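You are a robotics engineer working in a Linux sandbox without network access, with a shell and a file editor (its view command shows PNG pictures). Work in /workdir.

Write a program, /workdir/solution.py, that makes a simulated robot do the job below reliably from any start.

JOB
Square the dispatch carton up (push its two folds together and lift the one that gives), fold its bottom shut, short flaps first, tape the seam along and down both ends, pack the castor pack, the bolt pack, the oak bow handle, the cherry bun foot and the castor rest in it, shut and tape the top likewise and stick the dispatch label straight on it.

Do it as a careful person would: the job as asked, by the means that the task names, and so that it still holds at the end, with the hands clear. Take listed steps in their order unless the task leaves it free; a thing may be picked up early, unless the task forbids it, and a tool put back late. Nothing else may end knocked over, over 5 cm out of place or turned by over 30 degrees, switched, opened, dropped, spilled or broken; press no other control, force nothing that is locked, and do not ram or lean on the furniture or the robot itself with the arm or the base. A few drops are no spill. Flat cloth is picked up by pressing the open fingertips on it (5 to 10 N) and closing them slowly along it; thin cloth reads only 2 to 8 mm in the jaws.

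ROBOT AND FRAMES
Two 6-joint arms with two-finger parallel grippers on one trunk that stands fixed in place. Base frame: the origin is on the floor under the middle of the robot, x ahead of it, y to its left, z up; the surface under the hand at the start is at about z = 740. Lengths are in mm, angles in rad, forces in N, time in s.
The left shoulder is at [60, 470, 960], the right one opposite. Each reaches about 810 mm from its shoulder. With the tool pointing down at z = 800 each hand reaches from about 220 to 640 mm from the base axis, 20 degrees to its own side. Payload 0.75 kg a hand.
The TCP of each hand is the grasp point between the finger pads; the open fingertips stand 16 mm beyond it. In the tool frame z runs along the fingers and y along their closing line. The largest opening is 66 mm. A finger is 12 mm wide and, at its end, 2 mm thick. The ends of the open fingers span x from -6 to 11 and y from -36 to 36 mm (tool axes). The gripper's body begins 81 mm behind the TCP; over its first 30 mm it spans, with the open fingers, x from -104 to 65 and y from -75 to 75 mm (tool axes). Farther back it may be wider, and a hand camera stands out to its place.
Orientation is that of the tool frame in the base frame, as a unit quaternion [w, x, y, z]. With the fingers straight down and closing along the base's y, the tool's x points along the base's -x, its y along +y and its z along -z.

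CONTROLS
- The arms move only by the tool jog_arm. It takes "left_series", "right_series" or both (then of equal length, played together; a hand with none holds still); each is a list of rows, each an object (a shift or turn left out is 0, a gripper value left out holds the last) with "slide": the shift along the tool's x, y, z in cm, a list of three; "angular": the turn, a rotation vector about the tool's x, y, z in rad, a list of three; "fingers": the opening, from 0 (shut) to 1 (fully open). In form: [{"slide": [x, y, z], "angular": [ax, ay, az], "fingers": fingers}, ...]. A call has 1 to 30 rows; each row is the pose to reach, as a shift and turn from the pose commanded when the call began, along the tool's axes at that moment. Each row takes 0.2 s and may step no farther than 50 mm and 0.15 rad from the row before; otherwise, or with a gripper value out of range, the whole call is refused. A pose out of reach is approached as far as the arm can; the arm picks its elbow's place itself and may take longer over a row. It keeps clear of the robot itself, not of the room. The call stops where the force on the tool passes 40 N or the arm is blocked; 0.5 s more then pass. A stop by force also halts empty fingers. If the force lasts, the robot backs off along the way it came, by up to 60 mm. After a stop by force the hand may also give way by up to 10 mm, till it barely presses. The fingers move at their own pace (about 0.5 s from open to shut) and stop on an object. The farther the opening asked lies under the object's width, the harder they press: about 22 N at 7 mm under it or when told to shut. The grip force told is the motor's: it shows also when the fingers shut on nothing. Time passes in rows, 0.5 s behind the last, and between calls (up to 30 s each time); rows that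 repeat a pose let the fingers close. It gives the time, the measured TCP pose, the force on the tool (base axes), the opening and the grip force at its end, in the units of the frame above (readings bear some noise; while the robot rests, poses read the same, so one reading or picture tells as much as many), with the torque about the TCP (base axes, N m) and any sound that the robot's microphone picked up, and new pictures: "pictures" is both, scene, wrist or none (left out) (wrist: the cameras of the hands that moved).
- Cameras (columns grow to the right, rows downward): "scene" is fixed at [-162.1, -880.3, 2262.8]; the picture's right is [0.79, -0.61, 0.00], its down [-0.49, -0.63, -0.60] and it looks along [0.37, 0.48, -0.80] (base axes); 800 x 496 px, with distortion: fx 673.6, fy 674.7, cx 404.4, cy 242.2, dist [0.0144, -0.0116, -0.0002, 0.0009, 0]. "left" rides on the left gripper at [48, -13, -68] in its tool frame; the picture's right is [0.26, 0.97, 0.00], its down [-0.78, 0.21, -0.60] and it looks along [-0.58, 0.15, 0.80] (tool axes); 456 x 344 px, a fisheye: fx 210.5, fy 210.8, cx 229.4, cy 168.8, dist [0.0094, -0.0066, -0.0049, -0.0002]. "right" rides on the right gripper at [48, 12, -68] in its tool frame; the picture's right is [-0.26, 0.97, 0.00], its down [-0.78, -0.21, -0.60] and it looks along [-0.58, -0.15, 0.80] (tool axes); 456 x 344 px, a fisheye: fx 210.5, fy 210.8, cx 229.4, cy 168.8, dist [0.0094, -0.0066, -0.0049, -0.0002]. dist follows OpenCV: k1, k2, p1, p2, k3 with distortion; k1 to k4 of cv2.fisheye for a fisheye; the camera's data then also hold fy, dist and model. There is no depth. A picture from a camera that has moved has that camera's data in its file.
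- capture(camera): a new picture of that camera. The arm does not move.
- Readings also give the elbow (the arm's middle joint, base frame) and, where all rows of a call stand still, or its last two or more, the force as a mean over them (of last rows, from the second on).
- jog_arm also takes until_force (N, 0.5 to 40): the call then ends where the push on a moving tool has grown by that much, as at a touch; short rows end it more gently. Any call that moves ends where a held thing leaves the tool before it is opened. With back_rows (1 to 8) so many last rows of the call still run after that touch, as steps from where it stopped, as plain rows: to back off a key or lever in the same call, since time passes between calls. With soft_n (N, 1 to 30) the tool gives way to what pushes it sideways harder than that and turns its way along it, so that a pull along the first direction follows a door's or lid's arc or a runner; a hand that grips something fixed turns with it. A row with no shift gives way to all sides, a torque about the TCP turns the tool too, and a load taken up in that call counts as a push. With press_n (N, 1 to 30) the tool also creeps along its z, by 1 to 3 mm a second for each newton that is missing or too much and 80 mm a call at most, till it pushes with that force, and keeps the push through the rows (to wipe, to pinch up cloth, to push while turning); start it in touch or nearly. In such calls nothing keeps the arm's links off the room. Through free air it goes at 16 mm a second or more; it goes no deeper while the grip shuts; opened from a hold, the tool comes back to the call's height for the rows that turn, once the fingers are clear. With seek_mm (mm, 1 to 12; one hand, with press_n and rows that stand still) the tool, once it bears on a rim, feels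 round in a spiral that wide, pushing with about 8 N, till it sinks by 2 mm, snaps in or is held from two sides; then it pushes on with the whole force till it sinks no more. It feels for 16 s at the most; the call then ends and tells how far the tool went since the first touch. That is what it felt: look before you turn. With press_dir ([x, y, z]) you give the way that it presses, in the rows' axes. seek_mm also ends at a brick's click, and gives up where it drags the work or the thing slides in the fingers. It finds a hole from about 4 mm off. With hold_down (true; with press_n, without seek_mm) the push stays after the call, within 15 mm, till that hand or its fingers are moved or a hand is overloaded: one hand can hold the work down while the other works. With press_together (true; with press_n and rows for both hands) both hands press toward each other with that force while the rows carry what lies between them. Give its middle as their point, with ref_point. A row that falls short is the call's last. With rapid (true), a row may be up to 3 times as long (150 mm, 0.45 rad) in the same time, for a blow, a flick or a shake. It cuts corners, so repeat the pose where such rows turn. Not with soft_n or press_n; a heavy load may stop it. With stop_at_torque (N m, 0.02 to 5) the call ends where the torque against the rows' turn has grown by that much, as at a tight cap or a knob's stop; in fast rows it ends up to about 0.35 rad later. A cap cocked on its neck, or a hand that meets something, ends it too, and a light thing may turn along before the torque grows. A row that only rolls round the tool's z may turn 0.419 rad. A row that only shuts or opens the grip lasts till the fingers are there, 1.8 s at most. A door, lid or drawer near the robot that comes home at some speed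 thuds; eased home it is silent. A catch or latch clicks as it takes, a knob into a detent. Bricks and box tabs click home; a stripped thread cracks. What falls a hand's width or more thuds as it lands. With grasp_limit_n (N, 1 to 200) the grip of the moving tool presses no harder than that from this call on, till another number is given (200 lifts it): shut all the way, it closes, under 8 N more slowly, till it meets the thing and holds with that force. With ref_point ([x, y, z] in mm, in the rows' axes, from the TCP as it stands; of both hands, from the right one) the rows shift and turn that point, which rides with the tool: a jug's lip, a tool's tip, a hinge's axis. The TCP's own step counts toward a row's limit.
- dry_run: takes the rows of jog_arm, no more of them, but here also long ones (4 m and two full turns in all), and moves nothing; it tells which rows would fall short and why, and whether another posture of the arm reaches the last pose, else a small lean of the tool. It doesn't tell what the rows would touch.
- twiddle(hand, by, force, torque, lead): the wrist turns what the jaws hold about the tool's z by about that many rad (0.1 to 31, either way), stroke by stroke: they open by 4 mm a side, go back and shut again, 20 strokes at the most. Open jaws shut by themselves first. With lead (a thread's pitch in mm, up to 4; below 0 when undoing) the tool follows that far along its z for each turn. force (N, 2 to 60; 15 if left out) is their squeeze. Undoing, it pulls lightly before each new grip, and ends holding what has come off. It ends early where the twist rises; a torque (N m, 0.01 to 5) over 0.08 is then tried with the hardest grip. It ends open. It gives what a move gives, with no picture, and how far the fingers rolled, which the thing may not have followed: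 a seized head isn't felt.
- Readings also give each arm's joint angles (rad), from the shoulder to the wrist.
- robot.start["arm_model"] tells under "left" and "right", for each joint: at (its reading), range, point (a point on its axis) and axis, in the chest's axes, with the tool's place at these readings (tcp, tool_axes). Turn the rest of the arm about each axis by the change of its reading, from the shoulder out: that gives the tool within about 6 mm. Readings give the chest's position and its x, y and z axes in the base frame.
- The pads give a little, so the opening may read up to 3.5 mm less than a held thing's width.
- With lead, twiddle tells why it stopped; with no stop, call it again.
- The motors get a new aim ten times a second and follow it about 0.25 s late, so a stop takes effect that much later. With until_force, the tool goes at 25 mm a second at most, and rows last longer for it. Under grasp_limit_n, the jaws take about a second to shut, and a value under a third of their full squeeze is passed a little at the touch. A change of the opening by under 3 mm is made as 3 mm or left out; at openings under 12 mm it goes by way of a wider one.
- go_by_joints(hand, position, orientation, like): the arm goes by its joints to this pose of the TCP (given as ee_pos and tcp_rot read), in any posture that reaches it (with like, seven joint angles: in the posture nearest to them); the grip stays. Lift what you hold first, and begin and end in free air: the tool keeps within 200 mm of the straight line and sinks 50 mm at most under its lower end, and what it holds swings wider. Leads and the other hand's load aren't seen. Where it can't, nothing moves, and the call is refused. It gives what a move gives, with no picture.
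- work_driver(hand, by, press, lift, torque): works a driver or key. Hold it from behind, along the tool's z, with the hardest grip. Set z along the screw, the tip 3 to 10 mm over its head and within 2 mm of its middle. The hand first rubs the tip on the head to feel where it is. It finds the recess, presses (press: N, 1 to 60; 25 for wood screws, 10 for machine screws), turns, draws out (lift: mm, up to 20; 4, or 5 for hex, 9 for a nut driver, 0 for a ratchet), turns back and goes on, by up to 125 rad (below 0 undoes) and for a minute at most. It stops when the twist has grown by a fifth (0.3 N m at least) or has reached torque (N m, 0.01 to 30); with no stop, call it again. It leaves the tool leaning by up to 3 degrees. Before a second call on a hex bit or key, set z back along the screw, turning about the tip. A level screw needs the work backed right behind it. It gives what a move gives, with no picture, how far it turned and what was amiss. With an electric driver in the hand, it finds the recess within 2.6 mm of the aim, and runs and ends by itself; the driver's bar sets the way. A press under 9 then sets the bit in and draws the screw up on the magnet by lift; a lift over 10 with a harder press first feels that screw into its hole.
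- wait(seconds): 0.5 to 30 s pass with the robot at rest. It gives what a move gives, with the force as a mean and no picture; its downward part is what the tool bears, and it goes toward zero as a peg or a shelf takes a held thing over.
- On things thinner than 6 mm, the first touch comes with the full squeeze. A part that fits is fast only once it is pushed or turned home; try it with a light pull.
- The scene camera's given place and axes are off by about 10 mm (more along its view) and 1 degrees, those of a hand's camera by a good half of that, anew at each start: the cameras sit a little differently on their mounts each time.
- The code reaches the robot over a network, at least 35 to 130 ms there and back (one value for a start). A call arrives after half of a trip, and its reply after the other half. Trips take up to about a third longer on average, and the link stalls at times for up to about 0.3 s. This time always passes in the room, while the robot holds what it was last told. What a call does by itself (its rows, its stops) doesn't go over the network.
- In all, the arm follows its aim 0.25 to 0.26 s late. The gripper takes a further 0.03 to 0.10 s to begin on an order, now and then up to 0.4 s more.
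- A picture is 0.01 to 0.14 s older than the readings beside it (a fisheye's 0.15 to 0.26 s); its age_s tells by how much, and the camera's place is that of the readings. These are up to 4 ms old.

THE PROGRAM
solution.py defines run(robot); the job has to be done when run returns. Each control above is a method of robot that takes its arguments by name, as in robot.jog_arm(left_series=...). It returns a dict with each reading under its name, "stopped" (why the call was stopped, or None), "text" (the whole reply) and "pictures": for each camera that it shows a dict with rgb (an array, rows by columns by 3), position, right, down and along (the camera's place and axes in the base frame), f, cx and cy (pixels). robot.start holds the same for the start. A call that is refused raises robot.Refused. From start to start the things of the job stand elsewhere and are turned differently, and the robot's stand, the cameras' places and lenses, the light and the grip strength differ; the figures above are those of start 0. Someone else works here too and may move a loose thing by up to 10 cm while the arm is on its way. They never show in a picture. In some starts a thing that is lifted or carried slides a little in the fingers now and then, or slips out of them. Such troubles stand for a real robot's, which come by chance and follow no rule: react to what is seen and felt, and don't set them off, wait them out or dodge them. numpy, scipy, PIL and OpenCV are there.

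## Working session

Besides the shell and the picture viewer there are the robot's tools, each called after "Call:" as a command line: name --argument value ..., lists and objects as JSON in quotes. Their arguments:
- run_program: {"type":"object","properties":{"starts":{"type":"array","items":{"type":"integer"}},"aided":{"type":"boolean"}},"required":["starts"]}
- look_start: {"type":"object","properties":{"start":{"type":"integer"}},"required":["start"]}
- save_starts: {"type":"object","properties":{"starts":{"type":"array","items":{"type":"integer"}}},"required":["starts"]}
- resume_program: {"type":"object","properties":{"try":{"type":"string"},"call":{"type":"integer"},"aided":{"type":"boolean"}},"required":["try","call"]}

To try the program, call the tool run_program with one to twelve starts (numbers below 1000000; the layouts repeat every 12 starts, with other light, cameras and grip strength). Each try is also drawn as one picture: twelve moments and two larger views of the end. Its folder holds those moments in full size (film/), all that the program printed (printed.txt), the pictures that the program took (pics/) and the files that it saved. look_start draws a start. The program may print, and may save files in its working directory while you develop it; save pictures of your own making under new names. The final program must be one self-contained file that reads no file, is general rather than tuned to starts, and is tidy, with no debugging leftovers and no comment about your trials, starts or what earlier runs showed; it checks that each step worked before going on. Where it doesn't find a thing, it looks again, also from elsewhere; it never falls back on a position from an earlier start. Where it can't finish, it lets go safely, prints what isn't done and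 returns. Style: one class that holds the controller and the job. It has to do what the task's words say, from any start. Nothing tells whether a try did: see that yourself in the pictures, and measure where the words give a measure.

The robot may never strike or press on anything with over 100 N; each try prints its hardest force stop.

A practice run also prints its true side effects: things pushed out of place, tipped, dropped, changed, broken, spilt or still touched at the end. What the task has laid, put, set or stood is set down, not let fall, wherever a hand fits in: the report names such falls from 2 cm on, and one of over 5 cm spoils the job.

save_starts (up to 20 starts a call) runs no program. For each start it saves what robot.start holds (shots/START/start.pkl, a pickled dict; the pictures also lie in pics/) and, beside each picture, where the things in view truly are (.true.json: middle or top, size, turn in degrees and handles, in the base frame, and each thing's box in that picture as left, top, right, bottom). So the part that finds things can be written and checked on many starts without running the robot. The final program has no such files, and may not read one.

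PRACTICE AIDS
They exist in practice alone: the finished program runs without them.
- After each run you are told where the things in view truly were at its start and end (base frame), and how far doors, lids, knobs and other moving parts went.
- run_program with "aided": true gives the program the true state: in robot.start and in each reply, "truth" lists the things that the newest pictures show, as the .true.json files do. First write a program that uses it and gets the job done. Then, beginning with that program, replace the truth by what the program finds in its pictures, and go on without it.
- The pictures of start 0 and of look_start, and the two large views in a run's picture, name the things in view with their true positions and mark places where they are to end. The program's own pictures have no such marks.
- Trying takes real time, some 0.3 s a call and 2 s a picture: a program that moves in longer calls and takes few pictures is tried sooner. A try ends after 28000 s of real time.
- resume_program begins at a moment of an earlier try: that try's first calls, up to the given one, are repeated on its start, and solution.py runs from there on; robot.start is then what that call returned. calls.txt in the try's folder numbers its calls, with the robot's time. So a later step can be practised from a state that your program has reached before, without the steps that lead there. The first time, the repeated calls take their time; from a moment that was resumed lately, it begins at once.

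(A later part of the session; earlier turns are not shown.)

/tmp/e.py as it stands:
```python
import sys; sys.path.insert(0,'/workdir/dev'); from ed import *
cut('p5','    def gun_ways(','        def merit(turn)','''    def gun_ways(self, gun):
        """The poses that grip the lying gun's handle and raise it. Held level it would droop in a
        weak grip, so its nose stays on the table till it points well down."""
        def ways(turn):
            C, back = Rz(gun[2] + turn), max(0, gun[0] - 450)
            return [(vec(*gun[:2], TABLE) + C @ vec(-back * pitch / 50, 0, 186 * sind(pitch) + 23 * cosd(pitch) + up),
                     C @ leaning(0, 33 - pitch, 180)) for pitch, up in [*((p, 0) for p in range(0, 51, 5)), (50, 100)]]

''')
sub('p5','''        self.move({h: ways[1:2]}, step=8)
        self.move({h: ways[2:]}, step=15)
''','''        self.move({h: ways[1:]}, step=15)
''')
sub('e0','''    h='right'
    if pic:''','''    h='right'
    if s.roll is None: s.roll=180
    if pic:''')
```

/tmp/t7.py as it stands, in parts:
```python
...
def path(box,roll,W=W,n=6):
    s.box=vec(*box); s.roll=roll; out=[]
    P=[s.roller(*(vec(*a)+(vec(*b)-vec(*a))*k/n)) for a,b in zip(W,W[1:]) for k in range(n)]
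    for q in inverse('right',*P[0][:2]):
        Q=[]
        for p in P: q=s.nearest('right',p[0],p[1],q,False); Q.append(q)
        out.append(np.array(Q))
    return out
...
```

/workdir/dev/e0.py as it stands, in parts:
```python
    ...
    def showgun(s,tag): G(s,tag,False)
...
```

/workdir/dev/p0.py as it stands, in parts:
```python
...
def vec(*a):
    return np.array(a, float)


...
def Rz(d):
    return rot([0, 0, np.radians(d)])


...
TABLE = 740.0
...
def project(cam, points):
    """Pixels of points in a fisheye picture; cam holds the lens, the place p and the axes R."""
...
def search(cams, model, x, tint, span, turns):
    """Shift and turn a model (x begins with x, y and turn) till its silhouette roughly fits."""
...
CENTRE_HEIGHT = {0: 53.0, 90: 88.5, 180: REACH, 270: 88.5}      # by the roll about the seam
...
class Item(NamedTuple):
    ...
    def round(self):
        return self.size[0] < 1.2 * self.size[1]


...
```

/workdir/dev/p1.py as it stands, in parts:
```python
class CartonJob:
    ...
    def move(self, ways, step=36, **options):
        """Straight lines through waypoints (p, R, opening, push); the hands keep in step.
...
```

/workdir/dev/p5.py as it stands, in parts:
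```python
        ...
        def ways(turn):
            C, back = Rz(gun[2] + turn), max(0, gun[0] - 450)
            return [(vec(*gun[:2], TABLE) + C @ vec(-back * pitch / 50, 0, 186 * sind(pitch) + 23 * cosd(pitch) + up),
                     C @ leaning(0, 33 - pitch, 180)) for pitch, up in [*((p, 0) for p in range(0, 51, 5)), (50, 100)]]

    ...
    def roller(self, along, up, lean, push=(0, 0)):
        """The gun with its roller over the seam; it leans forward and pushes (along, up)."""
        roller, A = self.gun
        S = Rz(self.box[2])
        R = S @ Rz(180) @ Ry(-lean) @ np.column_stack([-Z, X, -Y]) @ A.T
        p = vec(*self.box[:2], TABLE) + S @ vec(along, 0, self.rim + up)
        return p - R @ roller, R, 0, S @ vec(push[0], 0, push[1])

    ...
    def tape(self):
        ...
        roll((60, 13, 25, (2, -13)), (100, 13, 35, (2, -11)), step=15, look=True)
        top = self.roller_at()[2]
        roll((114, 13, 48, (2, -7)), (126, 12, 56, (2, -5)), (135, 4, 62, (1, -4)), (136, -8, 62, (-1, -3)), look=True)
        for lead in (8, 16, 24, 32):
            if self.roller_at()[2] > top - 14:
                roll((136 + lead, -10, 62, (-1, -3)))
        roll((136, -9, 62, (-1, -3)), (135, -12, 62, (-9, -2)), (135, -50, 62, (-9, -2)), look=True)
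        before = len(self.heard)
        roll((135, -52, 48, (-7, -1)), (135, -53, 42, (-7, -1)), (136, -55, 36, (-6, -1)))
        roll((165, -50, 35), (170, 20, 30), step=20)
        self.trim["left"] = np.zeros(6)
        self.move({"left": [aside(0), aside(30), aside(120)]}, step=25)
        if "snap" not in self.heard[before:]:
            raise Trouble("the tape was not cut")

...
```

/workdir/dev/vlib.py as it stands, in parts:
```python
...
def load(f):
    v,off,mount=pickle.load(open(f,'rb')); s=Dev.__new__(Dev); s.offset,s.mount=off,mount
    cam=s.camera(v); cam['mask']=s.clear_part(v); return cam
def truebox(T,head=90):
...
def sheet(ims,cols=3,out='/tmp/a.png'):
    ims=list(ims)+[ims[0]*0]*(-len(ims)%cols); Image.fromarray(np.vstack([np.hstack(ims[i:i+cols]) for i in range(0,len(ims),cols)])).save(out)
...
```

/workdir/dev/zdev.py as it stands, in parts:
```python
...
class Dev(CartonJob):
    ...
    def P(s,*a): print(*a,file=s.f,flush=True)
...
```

```bash
cd /workdir; cat dev/zdev.py; sed -n 355,380p dev/p0.py; python3 - <<'E'
import pickle
r=pickle.load(open('runs/081_start31/rec.pkl','rb'))
for i in (131,132):
    print({k:v for k,v in r[i].items() if k in('truth','text')})
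E
```

```text
import pickle, os, sys, traceback, time
np.set_printoptions(precision=1, suppress=True, linewidth=200)
GUNS={k:(t['centre'][0]-38,t['centre'][1]-18,t['yaw']) for k,t in pickle.load(open('/workdir/dev/guns.pkl','rb')).items()}
class Dev(CartonJob):
    mock=property(lambda s:type(s.robot).__name__=='Mock')
    def T(s): return {k:t for k,t in s.truth.items() if t['t']==s.now['t']}
    def ang(s):
        T=s.T(); return next((T[k]['now'] if k!='back wall' else 180-T[k]['now'] for k in('left wall','right wall','back wall') if k in T),-1)
    def __init__(s,robot):
        s.n=0; s.f=open('log.txt','w'); s.rec=[]; s.quiet=False; s.vn=0; s.robot=robot; s.now=dict(robot.start); s.truth={}
        if s.now['t']>0:
            sn=[pickle.load(open(f,'rb')) for f in open('/workdir/dev/resume.txt').read().split()[-6:][::-1]]
            d=lambda x:abs(x[0]['t']-s.now['t'])+sum(norm(vec(*x[0][h+'_ee_pos'])-s.now[h+'_ee_pos']) for h in HANDS)
            sn=min(sn,key=d); s.contact={h:np.zeros(3) for h in HANDS}; s.rack=0.; s.spots={}; s.heard=[]; s.__dict__.update({k:v for k,v in sn[1].items() if k not in('rim','bulk')}); s.P('resumed',s.n,round(d(sn),1))
        else: super().__init__(robot)
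        s.upd(robot.start)
    def upd(s,r):
        for t in r.get('truth') or []:
            k=t['name'].replace('dispatch ','').replace('carton ',''); o=s.truth.get(k)
            if o and 'now' not in t and k!='inside' and s.now['t']-o['t']<9 and norm(vec(*t['centre'])-o['centre'])>12 and min(norm(s.pose(h)[0]-c) for h in HANDS for c in (t['centre'],o['centre']))>(260 if k=='carton' else 110) and not(k in[i.name for i in ITEMS] and norm(vec(*t['centre'][:2])-s.box[:2])<150): s.P('  MOVED',s.n,k,o['centre'],t['centre'])
            s.truth[k]=dict(t,t=s.now['t'])
    def joints(s,h): return s.plan[h] if s.mock and h in s.plan else super().joints(h)
    def fit_box(s,*a,**k):
        if s.mock: s.former=None; return True
        return super().fit_box(*a,**k)
    def bare_spots(s):
        r=super().bare_spots(); return 0 if s.mock else r
    def measure_gun(s,*a,**k):
        if not s.mock: super().measure_gun(*a,**k)
    def measure_label(s): return (0,0) if s.mock else super().measure_label()
    def label_skew(s):
        try: return super().label_skew()
        except Trouble:
            if s.mock: return 0
            raise
    def let_go(s):
        s.P('Traceback',*[f'{f.name}:{f.lineno}' for f in traceback.extract_tb(sys.exc_info()[2])],repr(sys.exc_info()[1])); super().let_go()
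    def pick(s,item):
        s.item=item.grip; super().pick(item)
    def fit_item(s,cams,item,x,*a):
        if not s.mock:
            r=super().fit_item(cams,item,x,*a); t=s.T().get(item.name)
            if t and r[1]>.55 and len(cams)==1: s.P('   item',s.n,item.name[:8],r[0],'q%.2f'%r[1],'err',r[0][:2]-t['centre'][:2],'%.1f'%wrap(r[0][2]-t['yaw'],180))
            return r
        t=s.truth[item.name]; return s.__dict__.get('pulled',{}).get(item.name,vec(*t['centre'][:2],t['yaw'])),1
    def locate(s,cams,model,x,*a):
        if not s.mock: return super().locate(cams,model,x,*a)
        if model is gun_solids: return vec(*GUNS.get(s.layout,(450,-360,0))),1
        if model is flat_solids: return x,1
        t=s.truth['label']; return vec(*t['centre'][:2],t['yaw']+90),1
    layout=property(lambda s:s.robot.layout)
    def calibrate(s):
        if not s.mock:
            f=super().calibrate(); s.P('cal',f,*[np.degrees(x) for x in s.offset.values()]); return f
        b=s.truth['front bottom flap']; a=wrap(heading(b['axis'])-90,180); return vec(*(vec(*b['centre'])+Rz(a)@X*94)[:2],a)
    @property
    def tb(s):
        try: s._tb=s.truebox()
        except Exception: pass
        return s.__dict__.get('_tb',s.box)
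    def pull_closer(s,item,spot,far):
        r=super().pull_closer(item,spot,far); s.__dict__.setdefault('pulled',{})[item.name]=r; return r
    def width(s,h): return max(super().width(h),22 if h=='right' else s.__dict__.get('item',0)) if s.mock else super().width(h)
    def truebox(s):
        if s.mock: return s.box
        T=s.T(); c=vec(*T['carton']['centre'][:2]); a=Rz(T['carton']['yaw'])@X; hd=s.box[2]+wrap(heading(a)-s.box[2],180); n=(Rz(hd)@Y)[:2]
        w=[vec(*T[k]['centre'][:2]) for k in('left wall','right wall','back wall') if k in T]
        n=n*np.sign((w[0]-c)@n); m=c+87*n
        if 'back wall' in T: m=(c+T['back wall']['centre'][:2])/2
        return vec(*(m+s.gauge),hd)
    gauge=vec(0,0)
    def snap(s):
        if s.mock: return
        d={k:v for k,v in s.__dict__.items() if k not in('robot','f','rec','now') and not callable(v)}
        os.makedirs('snaps',exist_ok=True); pickle.dump(({k:v for k,v in s.now.items() if k!='pictures'},d),open('snaps/%d.pkl'%s.n,'wb'))
    def P(s,*a): print(*a,file=s.f,flush=True)
    def call(s,name,**a):
        r=super().call(name,**a); s.n+=1; s.upd(r); s.rec.append({k:v for k,v in r.items() if k!='pictures'})
        extra=[l for l in r['text'].split('\n') if l and not l.startswith(('left_','right_','t:','chest')) and 'joints allow' not in l and 'stops so far' not in l]
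        if extra and name!='capture': s.P('  >>',s.n,' | '.join(extra)[:150])
        return r
    def as_view(s,h,pic):
        v=super().as_view(h,pic); v['truth']={k:t for k,t in s.truth.items() if t['t']==s.now['t']}; v['n']=s.n
        os.makedirs('views',exist_ok=True); pickle.dump((v,s.offset,s.mount),open('views/%03d_%s.pkl'%(s.n,h[0]),'wb'))
        return v
    def tr(s):
        T={k:t for k,t in s.truth.items() if t['t']==s.now['t']}; o=''
        if 'carton' in T: c=T['carton']; o+=f"C{c['centre']} y{c['yaw']} t{c['tilt']} "
        o+='a=%.1f '%s.ang()
        for k,t in sorted(T.items()):
            if 'now' in t and 'wall' not in k and abs(t['now'])>2: o+=''.join(w[0]+(w[1] if w in('back','bottom') else '') for w in k.split()[:2])+f"={t['now']:.0f} "
        return o.replace('.0','')
    def show(s,tag='',hs=()):
        o=f'[{s.n}] {tag} t={s.now["t"]:.1f} '+s.tr()
        for h in hs:
            h={'l':'left','r':'right'}[h[0]]
            p,R=s.pose(h); c,C=s.goal[h][:2]
            o+=f'\n    {h[0]} p={p} e={p-c} re={np.degrees(rotvec(R@C.T))} F={s.force(h)} g={s.width(h)}'
        s.P(o); s.snap()
    def play(s,*a,**k):
        super().play(*a,**k); ok=True
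        if s.mock: s.P('  mock',s.n,*[f'{h[0]}:{np.degrees(s.plan[h]).round().astype(int).tolist()} m{np.degrees(joint_margin(s.plan[h])):.0f}' for h in a[0]])
        if ok: s.rec[-1]['cmd']=dict(s.sent)
        s.snap()
        return ok
def logged(name):
    f=getattr(Dev,name)
    def g(s,*a,**k):
        r=f(s,*a,**k); s.show(name); return r
    setattr(Dev,name,g)
for name in 'square_up tumble shift fold_short_flaps fold_long_flaps seal pack label'.split(): logged(name)
def run(robot):
    s=Dev(robot); t=time.time()
    try: exp(s)
    except Exception: s.P('Traceback',*[f'{f.name}:{f.lineno}' for f in traceback.extract_tb(sys.exc_info()[2])],repr(sys.exc_info()[1]))
    s.P('real %.0f s, sim %.0f s'%(time.time()-t,s.now['t'])); pickle.dump(s.rec,open('rec.pkl','wb'))
    def round(self):
        return self.size[0] < 1.2 * self.size[1]


# Tall things stay in the middle, since the short flaps dip into both ends when they are creased.
ITEMS = (Item("castor pack", [block(85, 45, 34)], (-0.7, 1.4, -0.7), 44, (0, -60, 0)),
         Item("bolt pack", [block(75, 48, 30)], (-1, 0, 1), 47, (-6, 2, 0)),
         Item("oak bow handle", [block(110, 14, 12) + 18 * Z, *(block(16, 16, 18) + s * X for s in (-40, 40))],
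              TAN, 14, (0, 56, 0)),
         Item("cherry bun foot", [lathe((20, 0), (27, 10), (27, 20), (22, 38))], (1.3, -2, 0.7), 53, (0, 0, 30)),
         Item("castor rest", [lathe((25, 0), (24, 19))], (0.25, 0.25, 0), 48, (68, 0, 0), -15))
FLOOR = 7.5

# The tape gun about the place where it is gripped: ahead, toward the roll's side, and across.
GUN = [lathe((53.8, -22), (53.8, 28.5)) + vec(75, 26, 0), block(127, 19, 34) + vec(-49.5, 0, -17)]
HUB, ROLLER, HANDLE = lathe((38, 20), (38, 21)) + vec(78, 28, 0), vec(180, -33, 0), 22.0
GUN_GRIP = vec(0, 6, 56, 0)         # as gun_in_tool takes it
GUN_OUTLINE = np.array([(u, v, w) for u, v in ((191, -44), (75, 79), (130, 27), (20, 27), (-115, 0))
                        for w in (-29, 29)], float)
LABEL, LABEL_HEIGHT, WHITE = vec(114, 76), 815.0, (0, 0, 0.5)
PINCH, LABEL_ACROSS = 14.0, 43.0    # how far the fingers reach onto it, and its place beside the seam


def gun_solids(x):
    return lying(GUN, x, TABLE + 29)

{'text': "t: 254.5\nleft_ee_pos: [430.7, 0.5, 949.9]\nleft_tcp_rot: [0.08, 0.278, 0.884, -0.367]\nleft_force: [-0.1, 0.0, 20.7]\nleft_torque: [-0.09, 0.18, -0.01]\nleft_grip_width: 0.0\nleft_finger_force: 20.5\nleft_joint angles: [0.712, 0.597, 0.0, 1.25, 0.771, 0.946, -0.253]\nleft_elbow: [225.0, 327.8, 1174.9]\nright_ee_pos: [255.9, 85.1, 977.1]\nright_tcp_rot: [0.479, -0.477, 0.679, -0.287]\nright_force: [-4.1, 4.4, -2.3]\nright_torque: [0.58, 0.68, -0.08]\nright_grip_width: 23.8\nright_finger_force: 25.8\nright_joint angles: [1.55, 0.778, 0.0, 1.061, -1.216, 1.389, 0.634]\nright_elbow: [64.8, -217.1, 1132.2]\nright joints allow a turn about the tool's z of: [2.443, -3.665]\nchest position: [-0.1, 0.0, 960.1]\nchest axes: [[1.0, 0.0, 0.0004], [0.0, 1.0, -0.0001], [-0.0004, 0.0001, 1.0]]\nheard: rip", 'truth':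 [{'name': 'dispatch carton', 'centre': [355.0, -152.0, 876.0], 'size': [240.0, 101.0, 4.0], 'yaw': -44.0, 'tilt': 90, 'foot_top_z': [826.0, 927.0]}, {'name': 'castor pack', 'centre': [464.0, 357.0, 757.0], 'size': [85.0, 45.0, 34.0], 'yaw': 163.0, 'tilt': 0, 'foot_top_z': [740.0, 774.0]}, {'name': 'bolt pack', 'centre': [367.0, 286.0, 755.0], 'size': [75.0, 48.0, 30.0], 'yaw': 110.0, 'tilt': 0, 'foot_top_z': [740.0, 770.0]}, {'name': 'oak bow handle', 'centre': [298.0, 413.0, 755.0], 'size': [110.0, 16.0, 30.0], 'yaw': -171.0, 'tilt': 0, 'foot_top_z': [740.0, 770.0]}, {'name': 'cherry bun foot', 'centre': [489.0, 244.0, 759.0], 'size': [54.0, 54.0, 38.0], 'yaw': -170.0, 'tilt': 0, 'foot_top_z': [740.0, 778.0]}, {'name': 'castor rest', 'centre': [571.0, 243.0, 749.0], 'size': [50.0, 50.0, 19.0], 'yaw': 67.0, 'tilt': 0, 'foot_top_z': [740.0, 759.0]}, {'name': 'dispatch label', 'centre': [606.0, -395.0, 815.0], 'size': [76.0, 114.0, 0.0], 'yaw': -95.0, 'tilt': 0, 'foot_top_z': [814.0, 816.0]}, {'name': 'dispatch carton back bottom flap', 'centre': [448.0, -60.0, 927.0], 'handles': [[452.0, -112.0, 927.0]], 'moves': 'turns', 'axis': [0.72, -0.69, 0.0], 'pivot': [478.0, -29.0, 927.0], 'now': 90.3, 'shut_open': [90.0, 0.0]}, {'name': 'red tape gun', 'centre': [263.0, 71.0, 983.0], 'size': [307.0, 125.0, 58.0], 'yaw': -46.0, 'tilt': 91, 'foot_top_z': [843.0, 1123.0], 'handles': [[203.0, 133.0, 1023.0]]}, {'name': 'dispatch carton left bottom flap', 'centre': [359.0, -36.0, 923.0], 'handles': [[403.0, -42.0, 923.0]], 'moves': 'turns', 'axis': [0.71, 0.71, 0.0], 'pivot': [329.0, -6.0, 923.0], 'now': 90.1, 'shut_open': [90.0, 0.0]}, {'name': 'dispatch carton back wall', 'centre': [478.0, -29.0, 876.0], 'moves': 'turns', 'axis': [0.0, 0.0, 1.0], 'pivot': [563.0, -113.0, 876.0], 'now':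 91.2, 'shut_open': [90.0, 0.0]}, {'name': 'dispatch carton left wall', 'centre': [329.0, -6.0, 876.0], 'moves': 'turns', 'axis': [0.0, 0.0, 1.0], 'pivot': [390.0, 53.0, 876.0], 'now': 88.8, 'shut_open': [90.0, 0.0]}, {'name': 'dispatch carton front bottom flap', 'centre': [385.0, -121.0, 927.0], 'handles': [[381.0, -69.0, 927.0]], 'moves': 'turns', 'axis': [-0.72, 0.69, 0.0], 'pivot': [355.0, -152.0, 927.0], 'now': 90.3, 'shut_open': [90.0, 0.0]}, {'name': 'dispatch carton right bottom flap', 'centre': [474.0, -144.0, 923.0], 'handles': [[430.0, -139.0, 923.0]], 'moves': 'turns', 'axis': [-0.71, -0.71, 0.0], 'pivot': [504.0, -175.0, 923.0], 'now': 90.1, 'shut_open': [90.0, 0.0]}, {'name': 'dispatch carton back top flap', 'centre': [478.0, -29.0, 783.0], 'handles': [[478.0, -29.0, 748.0]], 'moves': 'turns', 'axis': [-0.72, 0.69, 0.0], 'pivot': [478.0, -29.0, 826.0], 'now': 0.1, 'shut_open': [90.0, 0.0]}, {'name': 'dispatch carton left top flap', 'centre': [329.0, -6.0, 786.0], 'handles': [[329.0, -6.0, 752.0]], 'moves': 'turns', 'axis': [-0.71, -0.71, 0.0], 'pivot': [329.0, -6.0, 830.0], 'now': -0.0, 'shut_open': [90.0, 0.0]}]}
{'text': "t: 256.9\nleft_ee_pos: [430.7, 0.5, 949.9]\nleft_tcp_rot: [0.08, 0.278, 0.884, -0.367]\nleft_force: [-0.7, -0.1, 19.4]\nleft_torque: [-0.07, 0.16, -0.02]\nleft_grip_width: 0.0\nleft_finger_force: 20.3\nleft_joint angles: [0.712, 0.597, 0.0, 1.25, 0.771, 0.946, -0.253]\nleft_elbow: [225.0, 327.8, 1174.9]\nright_ee_pos: [290.0, 46.4, 1027.2]\nright_tcp_rot: [0.457, -0.423, 0.776, -0.103]\nright_force: [-2.3, 7.0, -1.6]\nright_torque: [0.35, 0.21, 0.09]\nright_grip_width: 23.8\nright_finger_force: 26.5\nright_joint angles: [1.421, 0.449, 0.0, 1.34, -1.009, 1.096, 0.794]\nright_elbow: [86.9, -288.1, 1203.9]\nright joints allow a turn about the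 tool's z of: [2.269, -3.84]\nchest position: [-0.1, 0.0, 960.1]\nchest axes: [[1.0, 0.0, 0.0004], [0.0, 1.0, -0.0001], [-0.0004, 0.0001, 1.0]]", 'truth': [{'name': 'dispatch carton', 'centre': [355.0, -152.0, 876.0], 'size': [240.0, 101.0, 4.0], 'yaw': -44.0, 'tilt': 90, 'foot_top_z': [826.0, 927.0]}, {'name': 'castor pack', 'centre': [464.0, 357.0, 757.0], 'size': [85.0, 45.0, 34.0], 'yaw': 163.0, 'tilt': 0, 'foot_top_z': [740.0, 774.0]}, {'name': 'bolt pack', 'centre': [367.0, 286.0, 755.0], 'size': [75.0, 48.0, 30.0], 'yaw': 110.0, 'tilt': 0, 'foot_top_z': [740.0, 770.0]}, {'name': 'oak bow handle', 'centre': [298.0, 413.0, 755.0], 'size': [110.0, 16.0, 30.0], 'yaw': -171.0, 'tilt': 0, 'foot_top_z': [740.0, 770.0]}, {'name': 'cherry bun foot', 'centre': [489.0, 244.0, 759.0], 'size': [54.0, 54.0, 38.0], 'yaw': -170.0, 'tilt': 0, 'foot_top_z': [740.0, 778.0]}, {'name': 'castor rest', 'centre': [571.0, 243.0, 749.0], 'size': [50.0, 50.0, 19.0], 'yaw': 67.0, 'tilt': 0, 'foot_top_z': [740.0, 759.0]}, {'name': 'dispatch label', 'centre': [606.0, -395.0, 815.0], 'size': [76.0, 114.0, 0.0], 'yaw': -95.0, 'tilt': 0, 'foot_top_z': [814.0, 816.0]}, {'name': 'dispatch carton back bottom flap', 'centre': [448.0, -60.0, 927.0], 'handles': [[452.0, -112.0, 927.0]], 'moves': 'turns', 'axis': [0.72, -0.69, 0.0], 'pivot': [478.0, -29.0, 927.0], 'now': 90.3, 'shut_open': [90.0, 0.0]}, {'name': 'red tape gun', 'centre': [297.0, 36.0, 1015.0], 'size': [307.0, 125.0, 58.0], 'yaw': -44.0, 'tilt': 91, 'foot_top_z': [850.0, 1179.0], 'handles': [[253.0, 80.0, 1087.0]]}, {'name': 'dispatch carton left bottom flap', 'centre': [359.0, -36.0, 923.0], 'handles': [[403.0, -42.0, 923.0]], 'moves': 'turns', 'axis': [0.71, 0.71, 0.0], 'pivot': [329.0, -6.0, 923.0], 'now': 90.1, 'shut_open': [90.0, 0.0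]}, {'name': 'dispatch carton back wall', 'centre': [478.0, -29.0, 876.0], 'moves': 'turns', 'axis': [0.0, 0.0, 1.0], 'pivot': [563.0, -114.0, 876.0], 'now': 91.2, 'shut_open': [90.0, 0.0]}, {'name': 'dispatch carton left wall', 'centre': [329.0, -6.0, 876.0], 'moves': 'turns', 'axis': [0.0, 0.0, 1.0], 'pivot': [390.0, 53.0, 876.0], 'now': 88.8, 'shut_open': [90.0, 0.0]}, {'name': 'dispatch carton front bottom flap', 'centre': [385.0, -121.0, 927.0], 'handles': [[381.0, -69.0, 927.0]], 'moves': 'turns', 'axis': [-0.72, 0.69, 0.0], 'pivot': [355.0, -152.0, 927.0], 'now': 90.3, 'shut_open': [90.0, 0.0]}, {'name': 'dispatch carton right bottom flap', 'centre': [474.0, -144.0, 923.0], 'handles': [[430.0, -139.0, 923.0]], 'moves': 'turns', 'axis': [-0.71, -0.71, 0.0], 'pivot': [504.0, -175.0, 923.0], 'now': 90.1, 'shut_open': [90.0, 0.0]}, {'name': 'dispatch carton back top flap', 'centre': [478.0, -29.0, 783.0], 'handles': [[478.0, -29.0, 748.0]], 'moves': 'turns', 'axis': [-0.72, 0.69, 0.0], 'pivot': [478.0, -29.0, 826.0], 'now': 0.1, 'shut_open': [90.0, 0.0]}, {'name': 'dispatch carton left top flap', 'centre': [329.0, -6.0, 786.0], 'handles': [[329.0, -6.0, 752.0]], 'moves': 'turns', 'axis': [-0.71, -0.71, 0.0], 'pivot': [329.0, -6.0, 830.0], 'now': -0.0, 'shut_open': [90.0, 0.0]}]}
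```

```bash
cd /workdir; cat dev/e0.py; cat dev/e.py; ls runs/081_start31 runs/081_start31/film
```

```text
    def init_job(self): pass
    def showgun(s,tag): G(s,tag,False)
    def showfit(s,cams,model,best):
        if s.mock: return
        s.P('   fit',s.n,best[0],'q%.2f'%best[1],'err',best[0][:3]-s.truebox() if 'carton' in s.T() and any(k+' wall' in s.T() for k in('left','right','back')) else None,*[fit([c],model,best[0],TAN,vec(30,30,10,.1))[0][:3]-best[0][:3] for c in cams if len(cams)>1])
def see(s,tag):
    s.call('capture',camera='scene'); s.show(tag)
def G(s,tag,pic=True):
    h='right'
    if s.roll is None: s.roll=180
    if pic: s.call('capture',camera='scene')
    g=s.truth.get('red tape gun',dict(centre=(0,0,0),handles=[(1,1,1)])); p,R=s.pose(h); c=R.T@(vec(*g['centre'])-p); k=R.T@(vec(*g['handles'][0])-p)
    tb=s.tb
    d=c-k; u=unit(d*vec(1,0,1)); tw=np.degrees(np.arctan2(-d[1],norm(d[[0,2]])))-10.8
    ut=u*cosd(tw)-Y*sind(tw); vt=-Y*cosd(tw)-u*sind(tw); rt=k+236*ut-33*vt
    s.snap(); B=Rz(-s.box[2]); m=B@(p+R@s.gun[0]-vec(*s.box[:2],TABLE+s.rim)) if hasattr(s,'gun') else ''
    s.P(s.n,tag,'g%.0f tw%.1f'%(np.degrees(np.arctan2(u[0],u[2])),tw),'true',(Rz(-tb[2])@(vec(*g['handles'][0])+R@(rt-k)-vec(*tb[:2],TABLE+s.rim))).round(),'model',np.round(m) if len(m) else '','F',B@s.force(h))
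    if s.mock: u=vec(sind(67),0,cosd(67)); rt=180*u+33*Y
    return rt, np.column_stack([u,-Y,np.cross(u,-Y)])
def IT(s):
    try: b=s.truebox()
    except Exception: return 'no box'
    S=Rz(b[2]); return ' | '.join(f"{n.split()[-1][0]+n[0]} {(S.T@(vec(*t['centre'])-vec(*b[:2],TABLE))).round().astype(int).tolist()} y{wrap(t['yaw']-b[2],180):.0f} t{t['tilt']}" for n,t in s.T().items() if n in [i.name for i in ITEMS] and norm(vec(*t['centre'][:2])-s.box[:2])<150)
def LB(s,tag,pic=True):
    if pic: s.call('capture',camera='scene')
    t=s.T().get('label'); b=s.tb; B=Rz(-s.box[2]); o=vec(*s.box[:2],TABLE+s.rim)
    s.P(s.n,tag,*[f'{h[0]} {(B@(s.tip(h)-o)).round()} F{(B@s.force(h)).round()}' for h in HANDS],'label',t and ((Rz(-b[2])@(vec(*t['centre'])-vec(*b[:2],TABLE+s.rim))).round(),round(wrap(t['yaw']+90-b[2],180)),t['tilt']))
def exp(s):
    s.run()
runs/081_start31:
calls.txt
film
film.png
log.txt
pics
printed.txt
rec.pkl
snaps
solution.py
views

runs/081_start31/film:
00_0s.png
01_26s.png
02_52s.png
03_70s.png
04_108s.png
05_151s.png
06_194s.png
07_246s.png
08_312s.png
09_366s.png
10_454s.png
11_536s.png
```

```bash
cd /workdir; cat > /tmp/cuts.py <<'E'
import pickle,sys,glob,re,numpy as np
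for d in sys.argv[1:]:
    try: r=pickle.load(open(d+'/rec.pkl','rb'))
    except Exception: continue
    L=open(d+'/log.txt').read().split('\n')
    for l in L:
        m=re.match(r'(\d+) \(135, -50, 62',l)
        if not m: continue
        n=int(m[1]); o=f'{d[5:]:12} {n:3} '
        for k in (n,n+1,n+2):
            if k>len(r): continue
            g=[t for t in r[k-1].get('truth',[]) if 'gun' in t['name']]
            ll=[x for x in L if x.startswith(f'{k} (')]
            if not g or not ll: continue
            g=g[0]; v=np.array(g['handles'][0])-g['centre']
            lean=np.degrees(np.arctan2(np.hypot(*v[:2]),v[2]))-10.8
            tr=re.search(r'true \[(.*?)\]',ll[0])[1].replace('.',' ').split()
            o+=f"| b{lean:3.0f} {tr[0]:>4} {tr[1]:>3} {tr[2]:>4} {'SNAP' if 'snap' in (r[k-1].get('heard') or '') and k>n else '    '}"
        o+=' late '+','.join(str(k-n) for k in range(n+3,min(n+9,len(r))) if 'snap' in (r[k-1].get('heard') or ''))
        print(o)
E
python3 /tmp/cuts.py runs/081_start* runs/076_start* runs/074_start*
```

```text
081_start14  132 | b 54  138   9  -69     | b 29  152   5  -63 SNAP| b 21  202   6   10      late 
081_start14  321 | b 53  141  10  -75     | b 28  155   8  -65     | b 20  207  10   10 SNAP late 
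081_start14  372 | b 54  139   6  -71     | b 29  154   0  -66     | b 21  208   3   10 SNAP late 
081_start14  423 | b 54  138   6  -71     | b 29  152   4  -65     | b 21  210   5   12 SNAP late 
081_start23  136 | b 77  -77 -21   12     | b 56  -85 -22   14     | b 33   18  -8   13      late 7
081_start23  194 | b 59  136   8  -57     | b 33  144  10  -60 SNAP| b 27  189  12   11      late 
081_start28  132 | b 53  136  -2  -68     | b 28  148  -4  -61     | b 21  198  -3   15      late 3
081_start28  317 | b 52  138   1  -73     | b 28  151  -1  -63     | b 23  191 -10   14 SNAP late 
081_start30  154 | b 57  136   3  -62     | b 32  143   4  -59 SNAP| b 24  190   4   15      late 
081_start30  344 | b 56  138   7  -63     | b 31  147   4  -61 SNAP| b 23  197   5   13      late 
081_start31  132 | b 54  137  -5  -68     | b 30  147  -6  -61     | b 28  177 -20   12      late 7
081_start31  181 | b 54  137  -7  -70     | b 29  149  -9  -63     | b 26  184 -25   10      late 7
081_start31  230 | b 55  136  -6  -68     | b 30  147 -11  -63     | b 28  177 -21   12      late 7
081_start31  288 | b 54  137   3  -70     | b 29  149  -2  -62     | b 26  186 -16   11      late 
081_start32  149 | b 55  137   1  -67     | b 30  149  -2  -63     | b 22  196   1   11      late 7
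081_start32  198 | b 57  135   0  -63     | b 31  147  -1  -63 SNAP| b 23  193   2   11      late 
081_start32  396 | b 54  137   4  -69     | b 29  149   3  -64     | b 22  197   2   11 SNAP late 
076_start18  133 | b 59  135   4  -59     | b 34  140   6  -58 SNAP| b 31  198   5   29      late 
076_start18  322 | b 58  134   6  -60     | b 32  142   4  -60 SNAP| b 30  199   6   23      late 
076_start21  133 | b 56  136   3  -64     | b 31  145  -0  -60     | b 32  193  -1   32 SNAP late 
076_start21  345 | b 56  134   2  -68     | b 30  148  -1  -64     | b 32  192  -1   24 SNAP late 
076_start22  133 | b 58  135  -3  -59     | b 32  144  -5  -60 SNAP| b 30  201   1   27      late 
076_start22  330 | b 57  137   4  -65     | b 31  146   1  -61 SNAP| b 29  201   2   21      late 
076_start23  133 | b 59  136   7  -55     | b 33  143   3  -58 SNAP| b 30  206   6   29      late 
076_start25  138 | b 55  137  -2  -66     | b 30  146  -4  -60 SNAP| b 28  200  -3   26      late 
076_start25  336 | b 56  138   5  -65     | b 31  147   3  -62     | b 28  207   5   21 SNAP late 
076_start25  410 | b 57  135   1  -63     | b 31  144   0  -62 SNAP| b 29  205   0   20      late 
076_start27  133 | b 59  135  -8  -57     | b 33  142 -10  -59 SNAP| b 31  198 -10   28      late 
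076_start27  316 | b 58  137   0  -62     | b 31  148  -3  -63     | b 29  206   1   18 SNAP late 
076_start29  133 | b 59  135  -4  -60     | b 34  141  -7  -60 SNAP| b 31  201  -3   26      late 
076_start29  322 | b 57  138   1  -66     | b 31  150  -3  -63     | b 29  209  -0   18 SNAP late 
074_start12  133 | b 57  136   2  -63     | b 31  146   2  -61 SNAP| b 29  203   7   24      late 
074_start12  321 | b 56  138   6  -66     | b 30  150   3  -63     | b 29  209   5   18 SNAP late 
074_start14  133 | b 54  138   3  -68     | b 29  152   2  -65     | b 26  217   5   24 SNAP late 
074_start14  381 | b 56  136  -1  -68     | b 31  147  -8  -63 SNAP| b 29  210  -2   23      late 
074_start14  432 | b 53  136   4  -77     | b 28  155   4  -67     | b 25  219   5   15 SNAP late 
074_start16  133 | b 56  135   1  -66     | b 30  147  -2  -61     | b 27  207   3   26 SNAP late 
074_start16  318 | b 55  135   2  -67     | b 30  148  -2  -62     | b 27  205   1   20 SNAP late 
074_start20  138 | b 56  136   4  -65     | b 30  147   5  -62     | b 28  203   7   25 SNAP late 
074_start20  319 | b 54  135  11  -69     | b 28  151   8  -65     | b 28  206  10   20 SNAP late 
```

```bash
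cd /workdir; cat > dev/e_x.py <<'E'
def exp(s):
    def roll(*ways, step=10):
        n=len(s.heard); s.move({"right": [s.roller(*way) for way in ways]}, step=step)
        if s.mock: return False
        g=s.truth['red tape gun']; v=vec(*g['handles'][0])-g['centre']
        s.showgun(str(ways[-1])+' b%.0f'%(np.degrees(np.arctan2(np.hypot(*v[:2]),v[2]))-10.8))
        return 'snap' in s.heard[n:]
    def trial(tag,D,seq):
        s.P('== ',tag)
        roll((136, -9, 62, (-1, -3)), (135, -12, 62, (-9, -2)), (135, D, 62, (-9, -2)))
        for w in seq:
            if roll(w): break
        roll((165, -50, 35), (175, 25, 35), step=20)
        roll((160,10,62),(140,0,62),step=20)
    trial('deep, more lean',-50,[(135,-52,48,(-7,-1)),(136,-55,36,(-6,-1)),(136,-55,30,(-6,-1)),(136,-65,30,(-6,-1)),(136,-72,30,(-6,-1)),(150,-72,30),(165,-65,30),(180,-50,30)])
    trial('shallow',-36,[(135,-38,52,(-7,-1)),(135,-39,46,(-7,-1)),(135,-40,41,(-7,-1)),(136,-41,36,(-6,-1)),(136,-42,30,(-6,-1)),(136,-52,30,(-6,-1)),(150,-52,30),(165,-50,30),(180,-50,30)])
    trial('lean then down',-42,[(135,-42,50,(-7,-1)),(135,-48,48,(-7,-1)),(135,-54,46,(-7,-1)),(135,-60,44,(-7,-1)),(135,-66,42,(-7,-1)),(150,-66,42),(165,-60,42)])
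E
sh dev/mk.sh e_x.py; python3 dev/mock.py runs/081_start31 131 | tail -5; cat dev/mk.sh
```

```text
ok
real 0 s, sim 293 s
#!/bin/bash
cd /workdir/dev; cat p?.py e0.py ${1:-e.py} zdev.py > ../solution.py; python3 -m py_compile ../solution.py && echo ok
```

Call:
resume_program --try "runs/081_start31" --call 131 --aided true

```text
start 31: the program ran to its end; ended at 286 s after 26 calls; force stops 0; side effects: spares carton back bottom is still touched; spares gun is still touched; picture: runs/082_start31/film.png
truly, at the start (base frame, mm): dispatch carton middle [386.0, 64.0, 742.0], turned -89.0 degrees; castor pack middle [464.0, 357.0, 757.0], turned 163.0 degrees; dispatch carton inside top [342.0, 64.0, 828.0], turned -89.0 degrees; bolt pack middle [363.0, 249.0, 755.0], turned 115.0 degrees; oak bow handle middle [298.0, 413.0, 755.0], turned -171.0 degrees; cherry bun foot middle [489.0, 244.0, 759.0], turned -170.0 degrees; castor rest middle [571.0, 243.0, 749.0], turned 67.0 degrees; dispatch label middle [606.0, -395.0, 815.0], turned -95.0 degrees; dispatch carton back wall middle [389.0, -105.0, 752.0], turned to 178.0 degrees (shut 90.0, open 0.0); dispatch carton back bottom flap middle [295.0, -107.0, 752.0], turned to 0.0 degrees (shut 90.0, open 0.0); dispatch carton back top flap middle [482.0, -104.0, 752.0], turned to 0.0 degrees (shut 90.0, open 0.0); dispatch carton front bottom flap middle [292.0, 63.0, 742.0], turned to 0.0 degrees (shut 90.0, open 0.0); dispatch carton left wall middle [386.0, 100.0, 749.0], turned to 2.0 degrees (shut 90.0, open 0.0); dispatch carton left bottom flap middle [296.0, 98.0, 749.0], turned to 0.0 degrees (shut 90.0, open 0.0); dispatch carton front top flap middle [480.0, 66.0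, 742.0], turned to 0.0 degrees (shut 90.0, open 0.0); dispatch carton left top flap middle [476.0, 101.0, 749.0], turned to 0.0 degrees (shut 90.0, open 0.0)
truly, at the end (base frame, mm): dispatch carton middle [355.0, -152.0, 876.0], turned -44.0 degrees; castor pack middle [464.0, 357.0, 757.0], turned 163.0 degrees; dispatch carton inside top [415.0, -89.0, 921.0], turned -44.0 degrees; bolt pack middle [367.0, 286.0, 755.0], turned 110.0 degrees; oak bow handle middle [298.0, 413.0, 755.0], turned -171.0 degrees; cherry bun foot middle [489.0, 244.0, 759.0], turned -170.0 degrees; castor rest middle [571.0, 243.0, 749.0], turned 67.0 degrees; dispatch label middle [606.0, -395.0, 815.0], turned -95.0 degrees; dispatch carton back bottom flap middle [448.0, -60.0, 927.0], turned to 90.3 degrees (shut 90.0, open 0.0); red tape gun middle [254.0, 78.0, 1027.0], turned -35.0 degrees; dispatch carton left bottom flap middle [359.0, -36.0, 923.0], turned to 90.1 degrees (shut 90.0, open 0.0); dispatch carton back wall middle [478.0, -29.0, 876.0], turned to 91.2 degrees (shut 90.0, open 0.0); dispatch carton left wall middle [329.0, -6.0, 876.0], turned to 88.8 degrees (shut 90.0, open 0.0); dispatch carton front bottom flap middle [385.0, -121.0, 927.0], turned to 90.2 degrees (shut 90.0, open 0.0); dispatch carton back top flap middle [478.0, -29.0, 783.0], turned to 0.2 degrees (shut 90.0, open 0.0); dispatch carton left top flap middle [329.0, -6.0, 786.0], turned to -0.0 degrees (shut 90.0, open 0.0)
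truly, parts that move: dispatch carton back wall turns from 90 (shut) to 0 (open) degrees: 178 at the start, 45 to 178 on the way, 91.2 at the end; dispatch carton back bottom flap turns from 90 (shut) to 0 (open) degrees: 0 at the start, -1.5 to 90.3 on the way, 90.3 at the end; dispatch carton back top flap turns from 90 (shut) to 0 (open) degrees: 0 at the start, -0.9 to 6.8 on the way, 0.2 at the end; dispatch carton front bottom flap turns from 90 (shut) to 0 (open) degrees: 0 at the start, -1.5 to 90.3 on the way, 90.2 at the end; dispatch carton left wall turns from 90 (shut) to 0 (open) degrees: 2 at the start, 2 to 135 on the way, 88.8 at the end; dispatch carton left bottom flap turns from 90 (shut) to 0 (open) degrees: 0 at the start, 0 to 148.5 on the way, 90.1 at the end; dispatch carton front top flap turns from 90 (shut) to 0 (open) degrees: 0 at the start, -0.3 to 6.2 on the way, 2.7 at the end; dispatch carton left top flap turns from 90 (shut) to 0 (open) degrees: 0 at the start, 0 to 0 on the way, -0 at the end
```

```bash
cd /workdir; dev/lg runs/082_start31 | cut -c1-130
```

```text
resumed 131 0.7
== deep, more lean
 >> 132 heard: rip
132 (135, -50, 62, (-9, -2)) b55 g53 tw-7.5 true [136 -2 -69] model [121 -2 -49] F [6.3 0.4 -2.5]
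 >> 133 heard: snap
133 (135, -52, 48, (-7, -1)) b42 g53 tw-7.8 true [137 -4 -69] model [117 -3 -52] F [6 -3.5 -3.2]
134 (175, 25, 35) b32 g47 tw-2.7 true [180 -22 23] model [172 -2 30] F [-3 4.3 -6.1]
135 (140, 0, 62) b61 g46 tw-0.1 true [135 -24 -7] model [141 -2 -1] F [6.3 -4.3 -4 ]
== shallow
136 (135, -36, 62, (-9, -2)) b52 g52 tw-9.8 true [138 -7 -63] model [120 -5 -34] F [6.8 1 -2.6]
137 (135, -38, 52, (-7, -1)) b43 g52 tw-9.8 true [138 -4 -65] model [117 -2 -39] F [6.7 -3.8 -4.1]
138 (135, -39, 46, (-7, -1)) b38 g52 tw-9.7 true [140 -5 -64] model [117 -1 -39] F [6.4 -2.4 -4.1]
139 (135, -40, 41, (-7, -1)) b33 g51 tw-9.5 true [141 -8 -58] model [117 -4 -36] F [7.3 -3.4 -3.6]
140 (136, -41, 36, (-6, -1)) b28 g51 tw-9.9 true [148 -9 -56] model [119 -4 -36] F [6.1 -2.8 -1.9]
141 (136, -42, 30, (-6, -1)) b22 g51 tw-9.6 true [151 -9 -52] model [121 -4 -35] F [6.5 -2.9 -0.6]
142 (136, -52, 30, (-6, -1)) b21 g52 tw-9.8 true [154 -11 -55] model [124 -8 -38] F [5.5 0.8 3.7]
143 (150, -52, 30) b28 g44 tw-2.0 true [155 -30 -59] model [150 -2 -47] F [-2.3 2.5 -4.1]
144 (165, -50, 30) b28 g44 tw-2.2 true [170 -30 -57] model [166 -1 -45] F [-2.8 3.4 -5.4]
145 (180, -50, 30) b28 g44 tw-2.0 true [184 -28 -57] model [179 -0 -45] F [-1.9 3.1 -4.7]
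146 (175, 25, 35) b33 g45 tw-2.1 true [176 -29 16] model [173 -2 29] F [-3.7 3.7 -5.6]
147 (140, 0, 62) b60 g45 tw-2.2 true [138 -27 -14] model [140 -1 -2] F [4.9 -4 -4.1]
== lean then down
148 (135, -42, 62, (-9, -2)) b52 g50 tw-10.0 true [137 -11 -73] model [122 -4 -42] F [7 -0 -2.9]
149 (135, -42, 50, (-7, -1)) b41 g50 tw-10.1 true [138 -10 -71] model [117 -3 -42] F [6.9 -4.1 -4 ]
150 (135, -48, 48, (-7, -1)) b40 g50 tw-9.6 true [138 -12 -71] model [119 -5 -44] F [7.1 -3 -2.5]
151 (135, -54, 46, (-7, -1)) b38 g50 tw-9.4 true [142 -11 -74] model [122 -5 -47] F [8.2 -3.5 -0.7]
152 (135, -60, 44, (-7, -1)) b36 g51 tw-9.0 true [146 -9 -77] model [126 -4 -51] F [8.9 -2.5 0.1]
153 (135, -66, 42, (-7, -1)) b34 g51 tw-9.5 true [152 -10 -81] model [129 -5 -56] F [8.6 -3.1 1.1]
154 (150, -66, 42) b38 g45 tw-4.5 true [156 -25 -79] model [149 -1 -60] F [-3.7 3.2 -5.1]
155 (165, -60, 42) b37 g45 tw-4.8 true [174 -27 -73] model [166 -2 -55] F [-3.2 3.7 -4.6]
156 (175, 25, 35) b32 g45 tw-3.2 true [178 -28 14] model [172 -2 30] F [-2.7 3.2 -5.9]
157 (140, 0, 62) b60 g44 tw-1.2 true [137 -27 -15] model [145 -1 -3] F [7.7 -4.1 -5.3]
real 52 s, sim 286 s
```

```bash
cd /workdir
python3 - <<'E'
import sys; sys.path.insert(0,'/workdir/dev'); from ed import *
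sub('p5','''        roll((135, -52, 48, (-7, -1)), (135, -53, 42, (-7, -1)), (136, -55, 36, (-6, -1)))
        roll((165, -50, 35), (170, 20, 30), step=20)
''','''        for lean, push in ((52, 7), (48, 7), (44, 7), (40, 7), (36, 7), (44, 10), (50, 10), (40, 10)):
            if "snap" not in self.heard[before:]:
                roll((135, -52, lean, (-push, -1)))
        roll((165, -50, 35), (170, 20, 30), step=20)
''')
E
dev/lg runs/081_start14 | grep -E 'glow|view|bare' | cut -c1-200; ls runs/081_start14/views | tail -40 | tr '\n' ' '; cat dev/vlib.py
```

```text
 view [2.3 0.2 0.5] 0.67
 view [1.7 -0.6 0.9] 0.84
 view [1.3 -3.6 1.2] 0.80
 glow [35 36 24 35 34 33 34 33 32 32 33 31 23 32 31 31 34 33 32]
 view [-1.1 -2.3 -0.7] 0.49
 view [-0.3 0.4 1.1] 0.74
 view [-2 -0.3 1.1] 0.90
 glow [7 32 37 36 34 34 34 33 35 35 33 28 25 28 25 30 33 31 32]
 !! bare
 view [-1.5 -3 -0.6] 0.54
 view [0.3 2.3 1.2] 0.78
 view [-1.3 0.7 1.3] 0.85
 glow [5 32 40 37 34 34 34 33 33 34 33 28 25 25 25 29 33 31 32]
 !! bare
 view [0.6 -2.8 0 ] 0.55
 view [0.9 1.3 1.4] 0.76
 view [-0.1 -0.4 1.3] 0.85
 glow [8 31 30 36 34 34 33 31 33 34 33 27 25 28 25 23 34 33 31]
 !! bare
326_r.pkl 333_l.pkl 334_r.pkl 336_l.pkl 337_r.pkl 339_l.pkl 341_r.pkl 343_r.pkl 345_r.pkl 349_r.pkl 352_l.pkl 357_r.pkl 361_r.pkl 365_r.pkl 367_r.pkl 369_r.pkl 371_r.pkl 377_r.pkl 384_l.pkl 385_r.pkl 387_l.pkl 388_r.pkl 390_l.pkl 392_r.pkl 394_r.pkl 396_r.pkl 400_r.pkl 403_l.pkl 408_r.pkl 412_r.pkl 416_r.pkl 418_r.pkl 420_r.pkl 422_r.pkl 428_r.pkl 435_l.pkl 436_r.pkl 438_l.pkl 439_r.pkl 441_l.pkl import sys,glob,pickle,time; sys.path.insert(0,'/workdir')
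from solution import *
from PIL import Image
def load(f):
    v,off,mount=pickle.load(open(f,'rb')); s=Dev.__new__(Dev); s.offset,s.mount=off,mount
    cam=s.camera(v); cam['mask']=s.clear_part(v); return cam
def truebox(T,head=90):
    if 'carton' not in T: return None
    c=vec(*T['carton']['centre'][:2]); hd=head+wrap(T['carton']['yaw']-head,180); n=(Rz(hd)@Y)[:2]
    if T['carton']['tilt']<20 or T['carton']['tilt']>160: m=c
    elif 'back wall' in T: m=(c+T['back wall']['centre'][:2])/2
    else:
        w=[vec(*T[k]['centre'][:2]) for k in('left wall','right wall') if k in T]
        if not w: return None
        m=c+86.75*n*np.sign((w[0]-c)@n)
    return vec(*m,hd)
def draw(cam,solids,col=(0,255,255),im=None,k=1,spacing=5):
    im=cv2.resize(cam['rgb'],None,fx=k,fy=k,interpolation=cv2.INTER_CUBIC) if im is None else im
    W,T,N=outline(cam,solids,spacing)
    for u in project(cam,W@np.vstack(solids)): 
        a,b=np.round((u+.5)*k-.5).astype(int)
        if 0<=b<im.shape[0] and 0<=a<im.shape[1]: im[b:b+k,a:a+k]=col
    return im
def sheet(ims,cols=3,out='/tmp/a.png'):
    ims=list(ims)+[ims[0]*0]*(-len(ims)%cols); Image.fromarray(np.vstack([np.hstack(ims[i:i+cols]) for i in range(0,len(ims),cols)])).save(out)
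def locate_item(cams,item):
    spots=grid(np.arange(220,800,8),np.arange(40,560,8),[TABLE+item.size[2]])
    model=lambda x:lying(item.shape,x)
    score=np.max([sample(tinted(c['rgb'],item.tint,2)*c['mask'],project(c,spots)) for c in cams],0)
    found=[]
    for _ in range(8):
        k=score.argmax()
        if score[k]<40: break
        x=np.r_[spots[k,:2],0]; score[np.linalg.norm(spots-spots[k],axis=1)<45]=0
        x=search(cams,model,x,item.tint,item.size[0]/2,[0] if item.round else range(0,180,12))
        found.append(fit(cams,model,x,item.tint,vec(20,20,.1 if item.round else 20),(5,3),4)[::-1])
    return sorted(found,key=lambda f:-f[0])
```

```bash
cd /workdir; sh dev/mk.sh; python3 - <<'E'
import sys; sys.path.insert(0,'dev')
from vlib import *
ims=[]
for f in ('333_l','334_r','336_l','384_l','385_r','387_l'):
    c=load(f'runs/081_start14/views/{f}.pkl')
    b=truebox(c['truth'],136)
    sn=pickle.load(open('runs/081_start14/snaps/%d.pkl'%(335 if f<'35' else 386),'rb'))[1]; b=sn['box']
    S=Rz(b[2]); top=vec(*b[:2],TABLE+CENTRE_HEIGHT[0]+51)
    im=c['rgb'].copy()
    for a in (-102,-85,0,85,102):
        for o in (-45,-8,8,45):
            u=project(c,(top+S@vec(a,o,3.5))[None])[0].round().astype(int)
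            cv2.circle(im,tuple(map(int,u)),1,(0,255,255) if a>-100 else (255,0,255),-1)
    ims.append(im)
sheet(ims)
E
```

```text
ok
```

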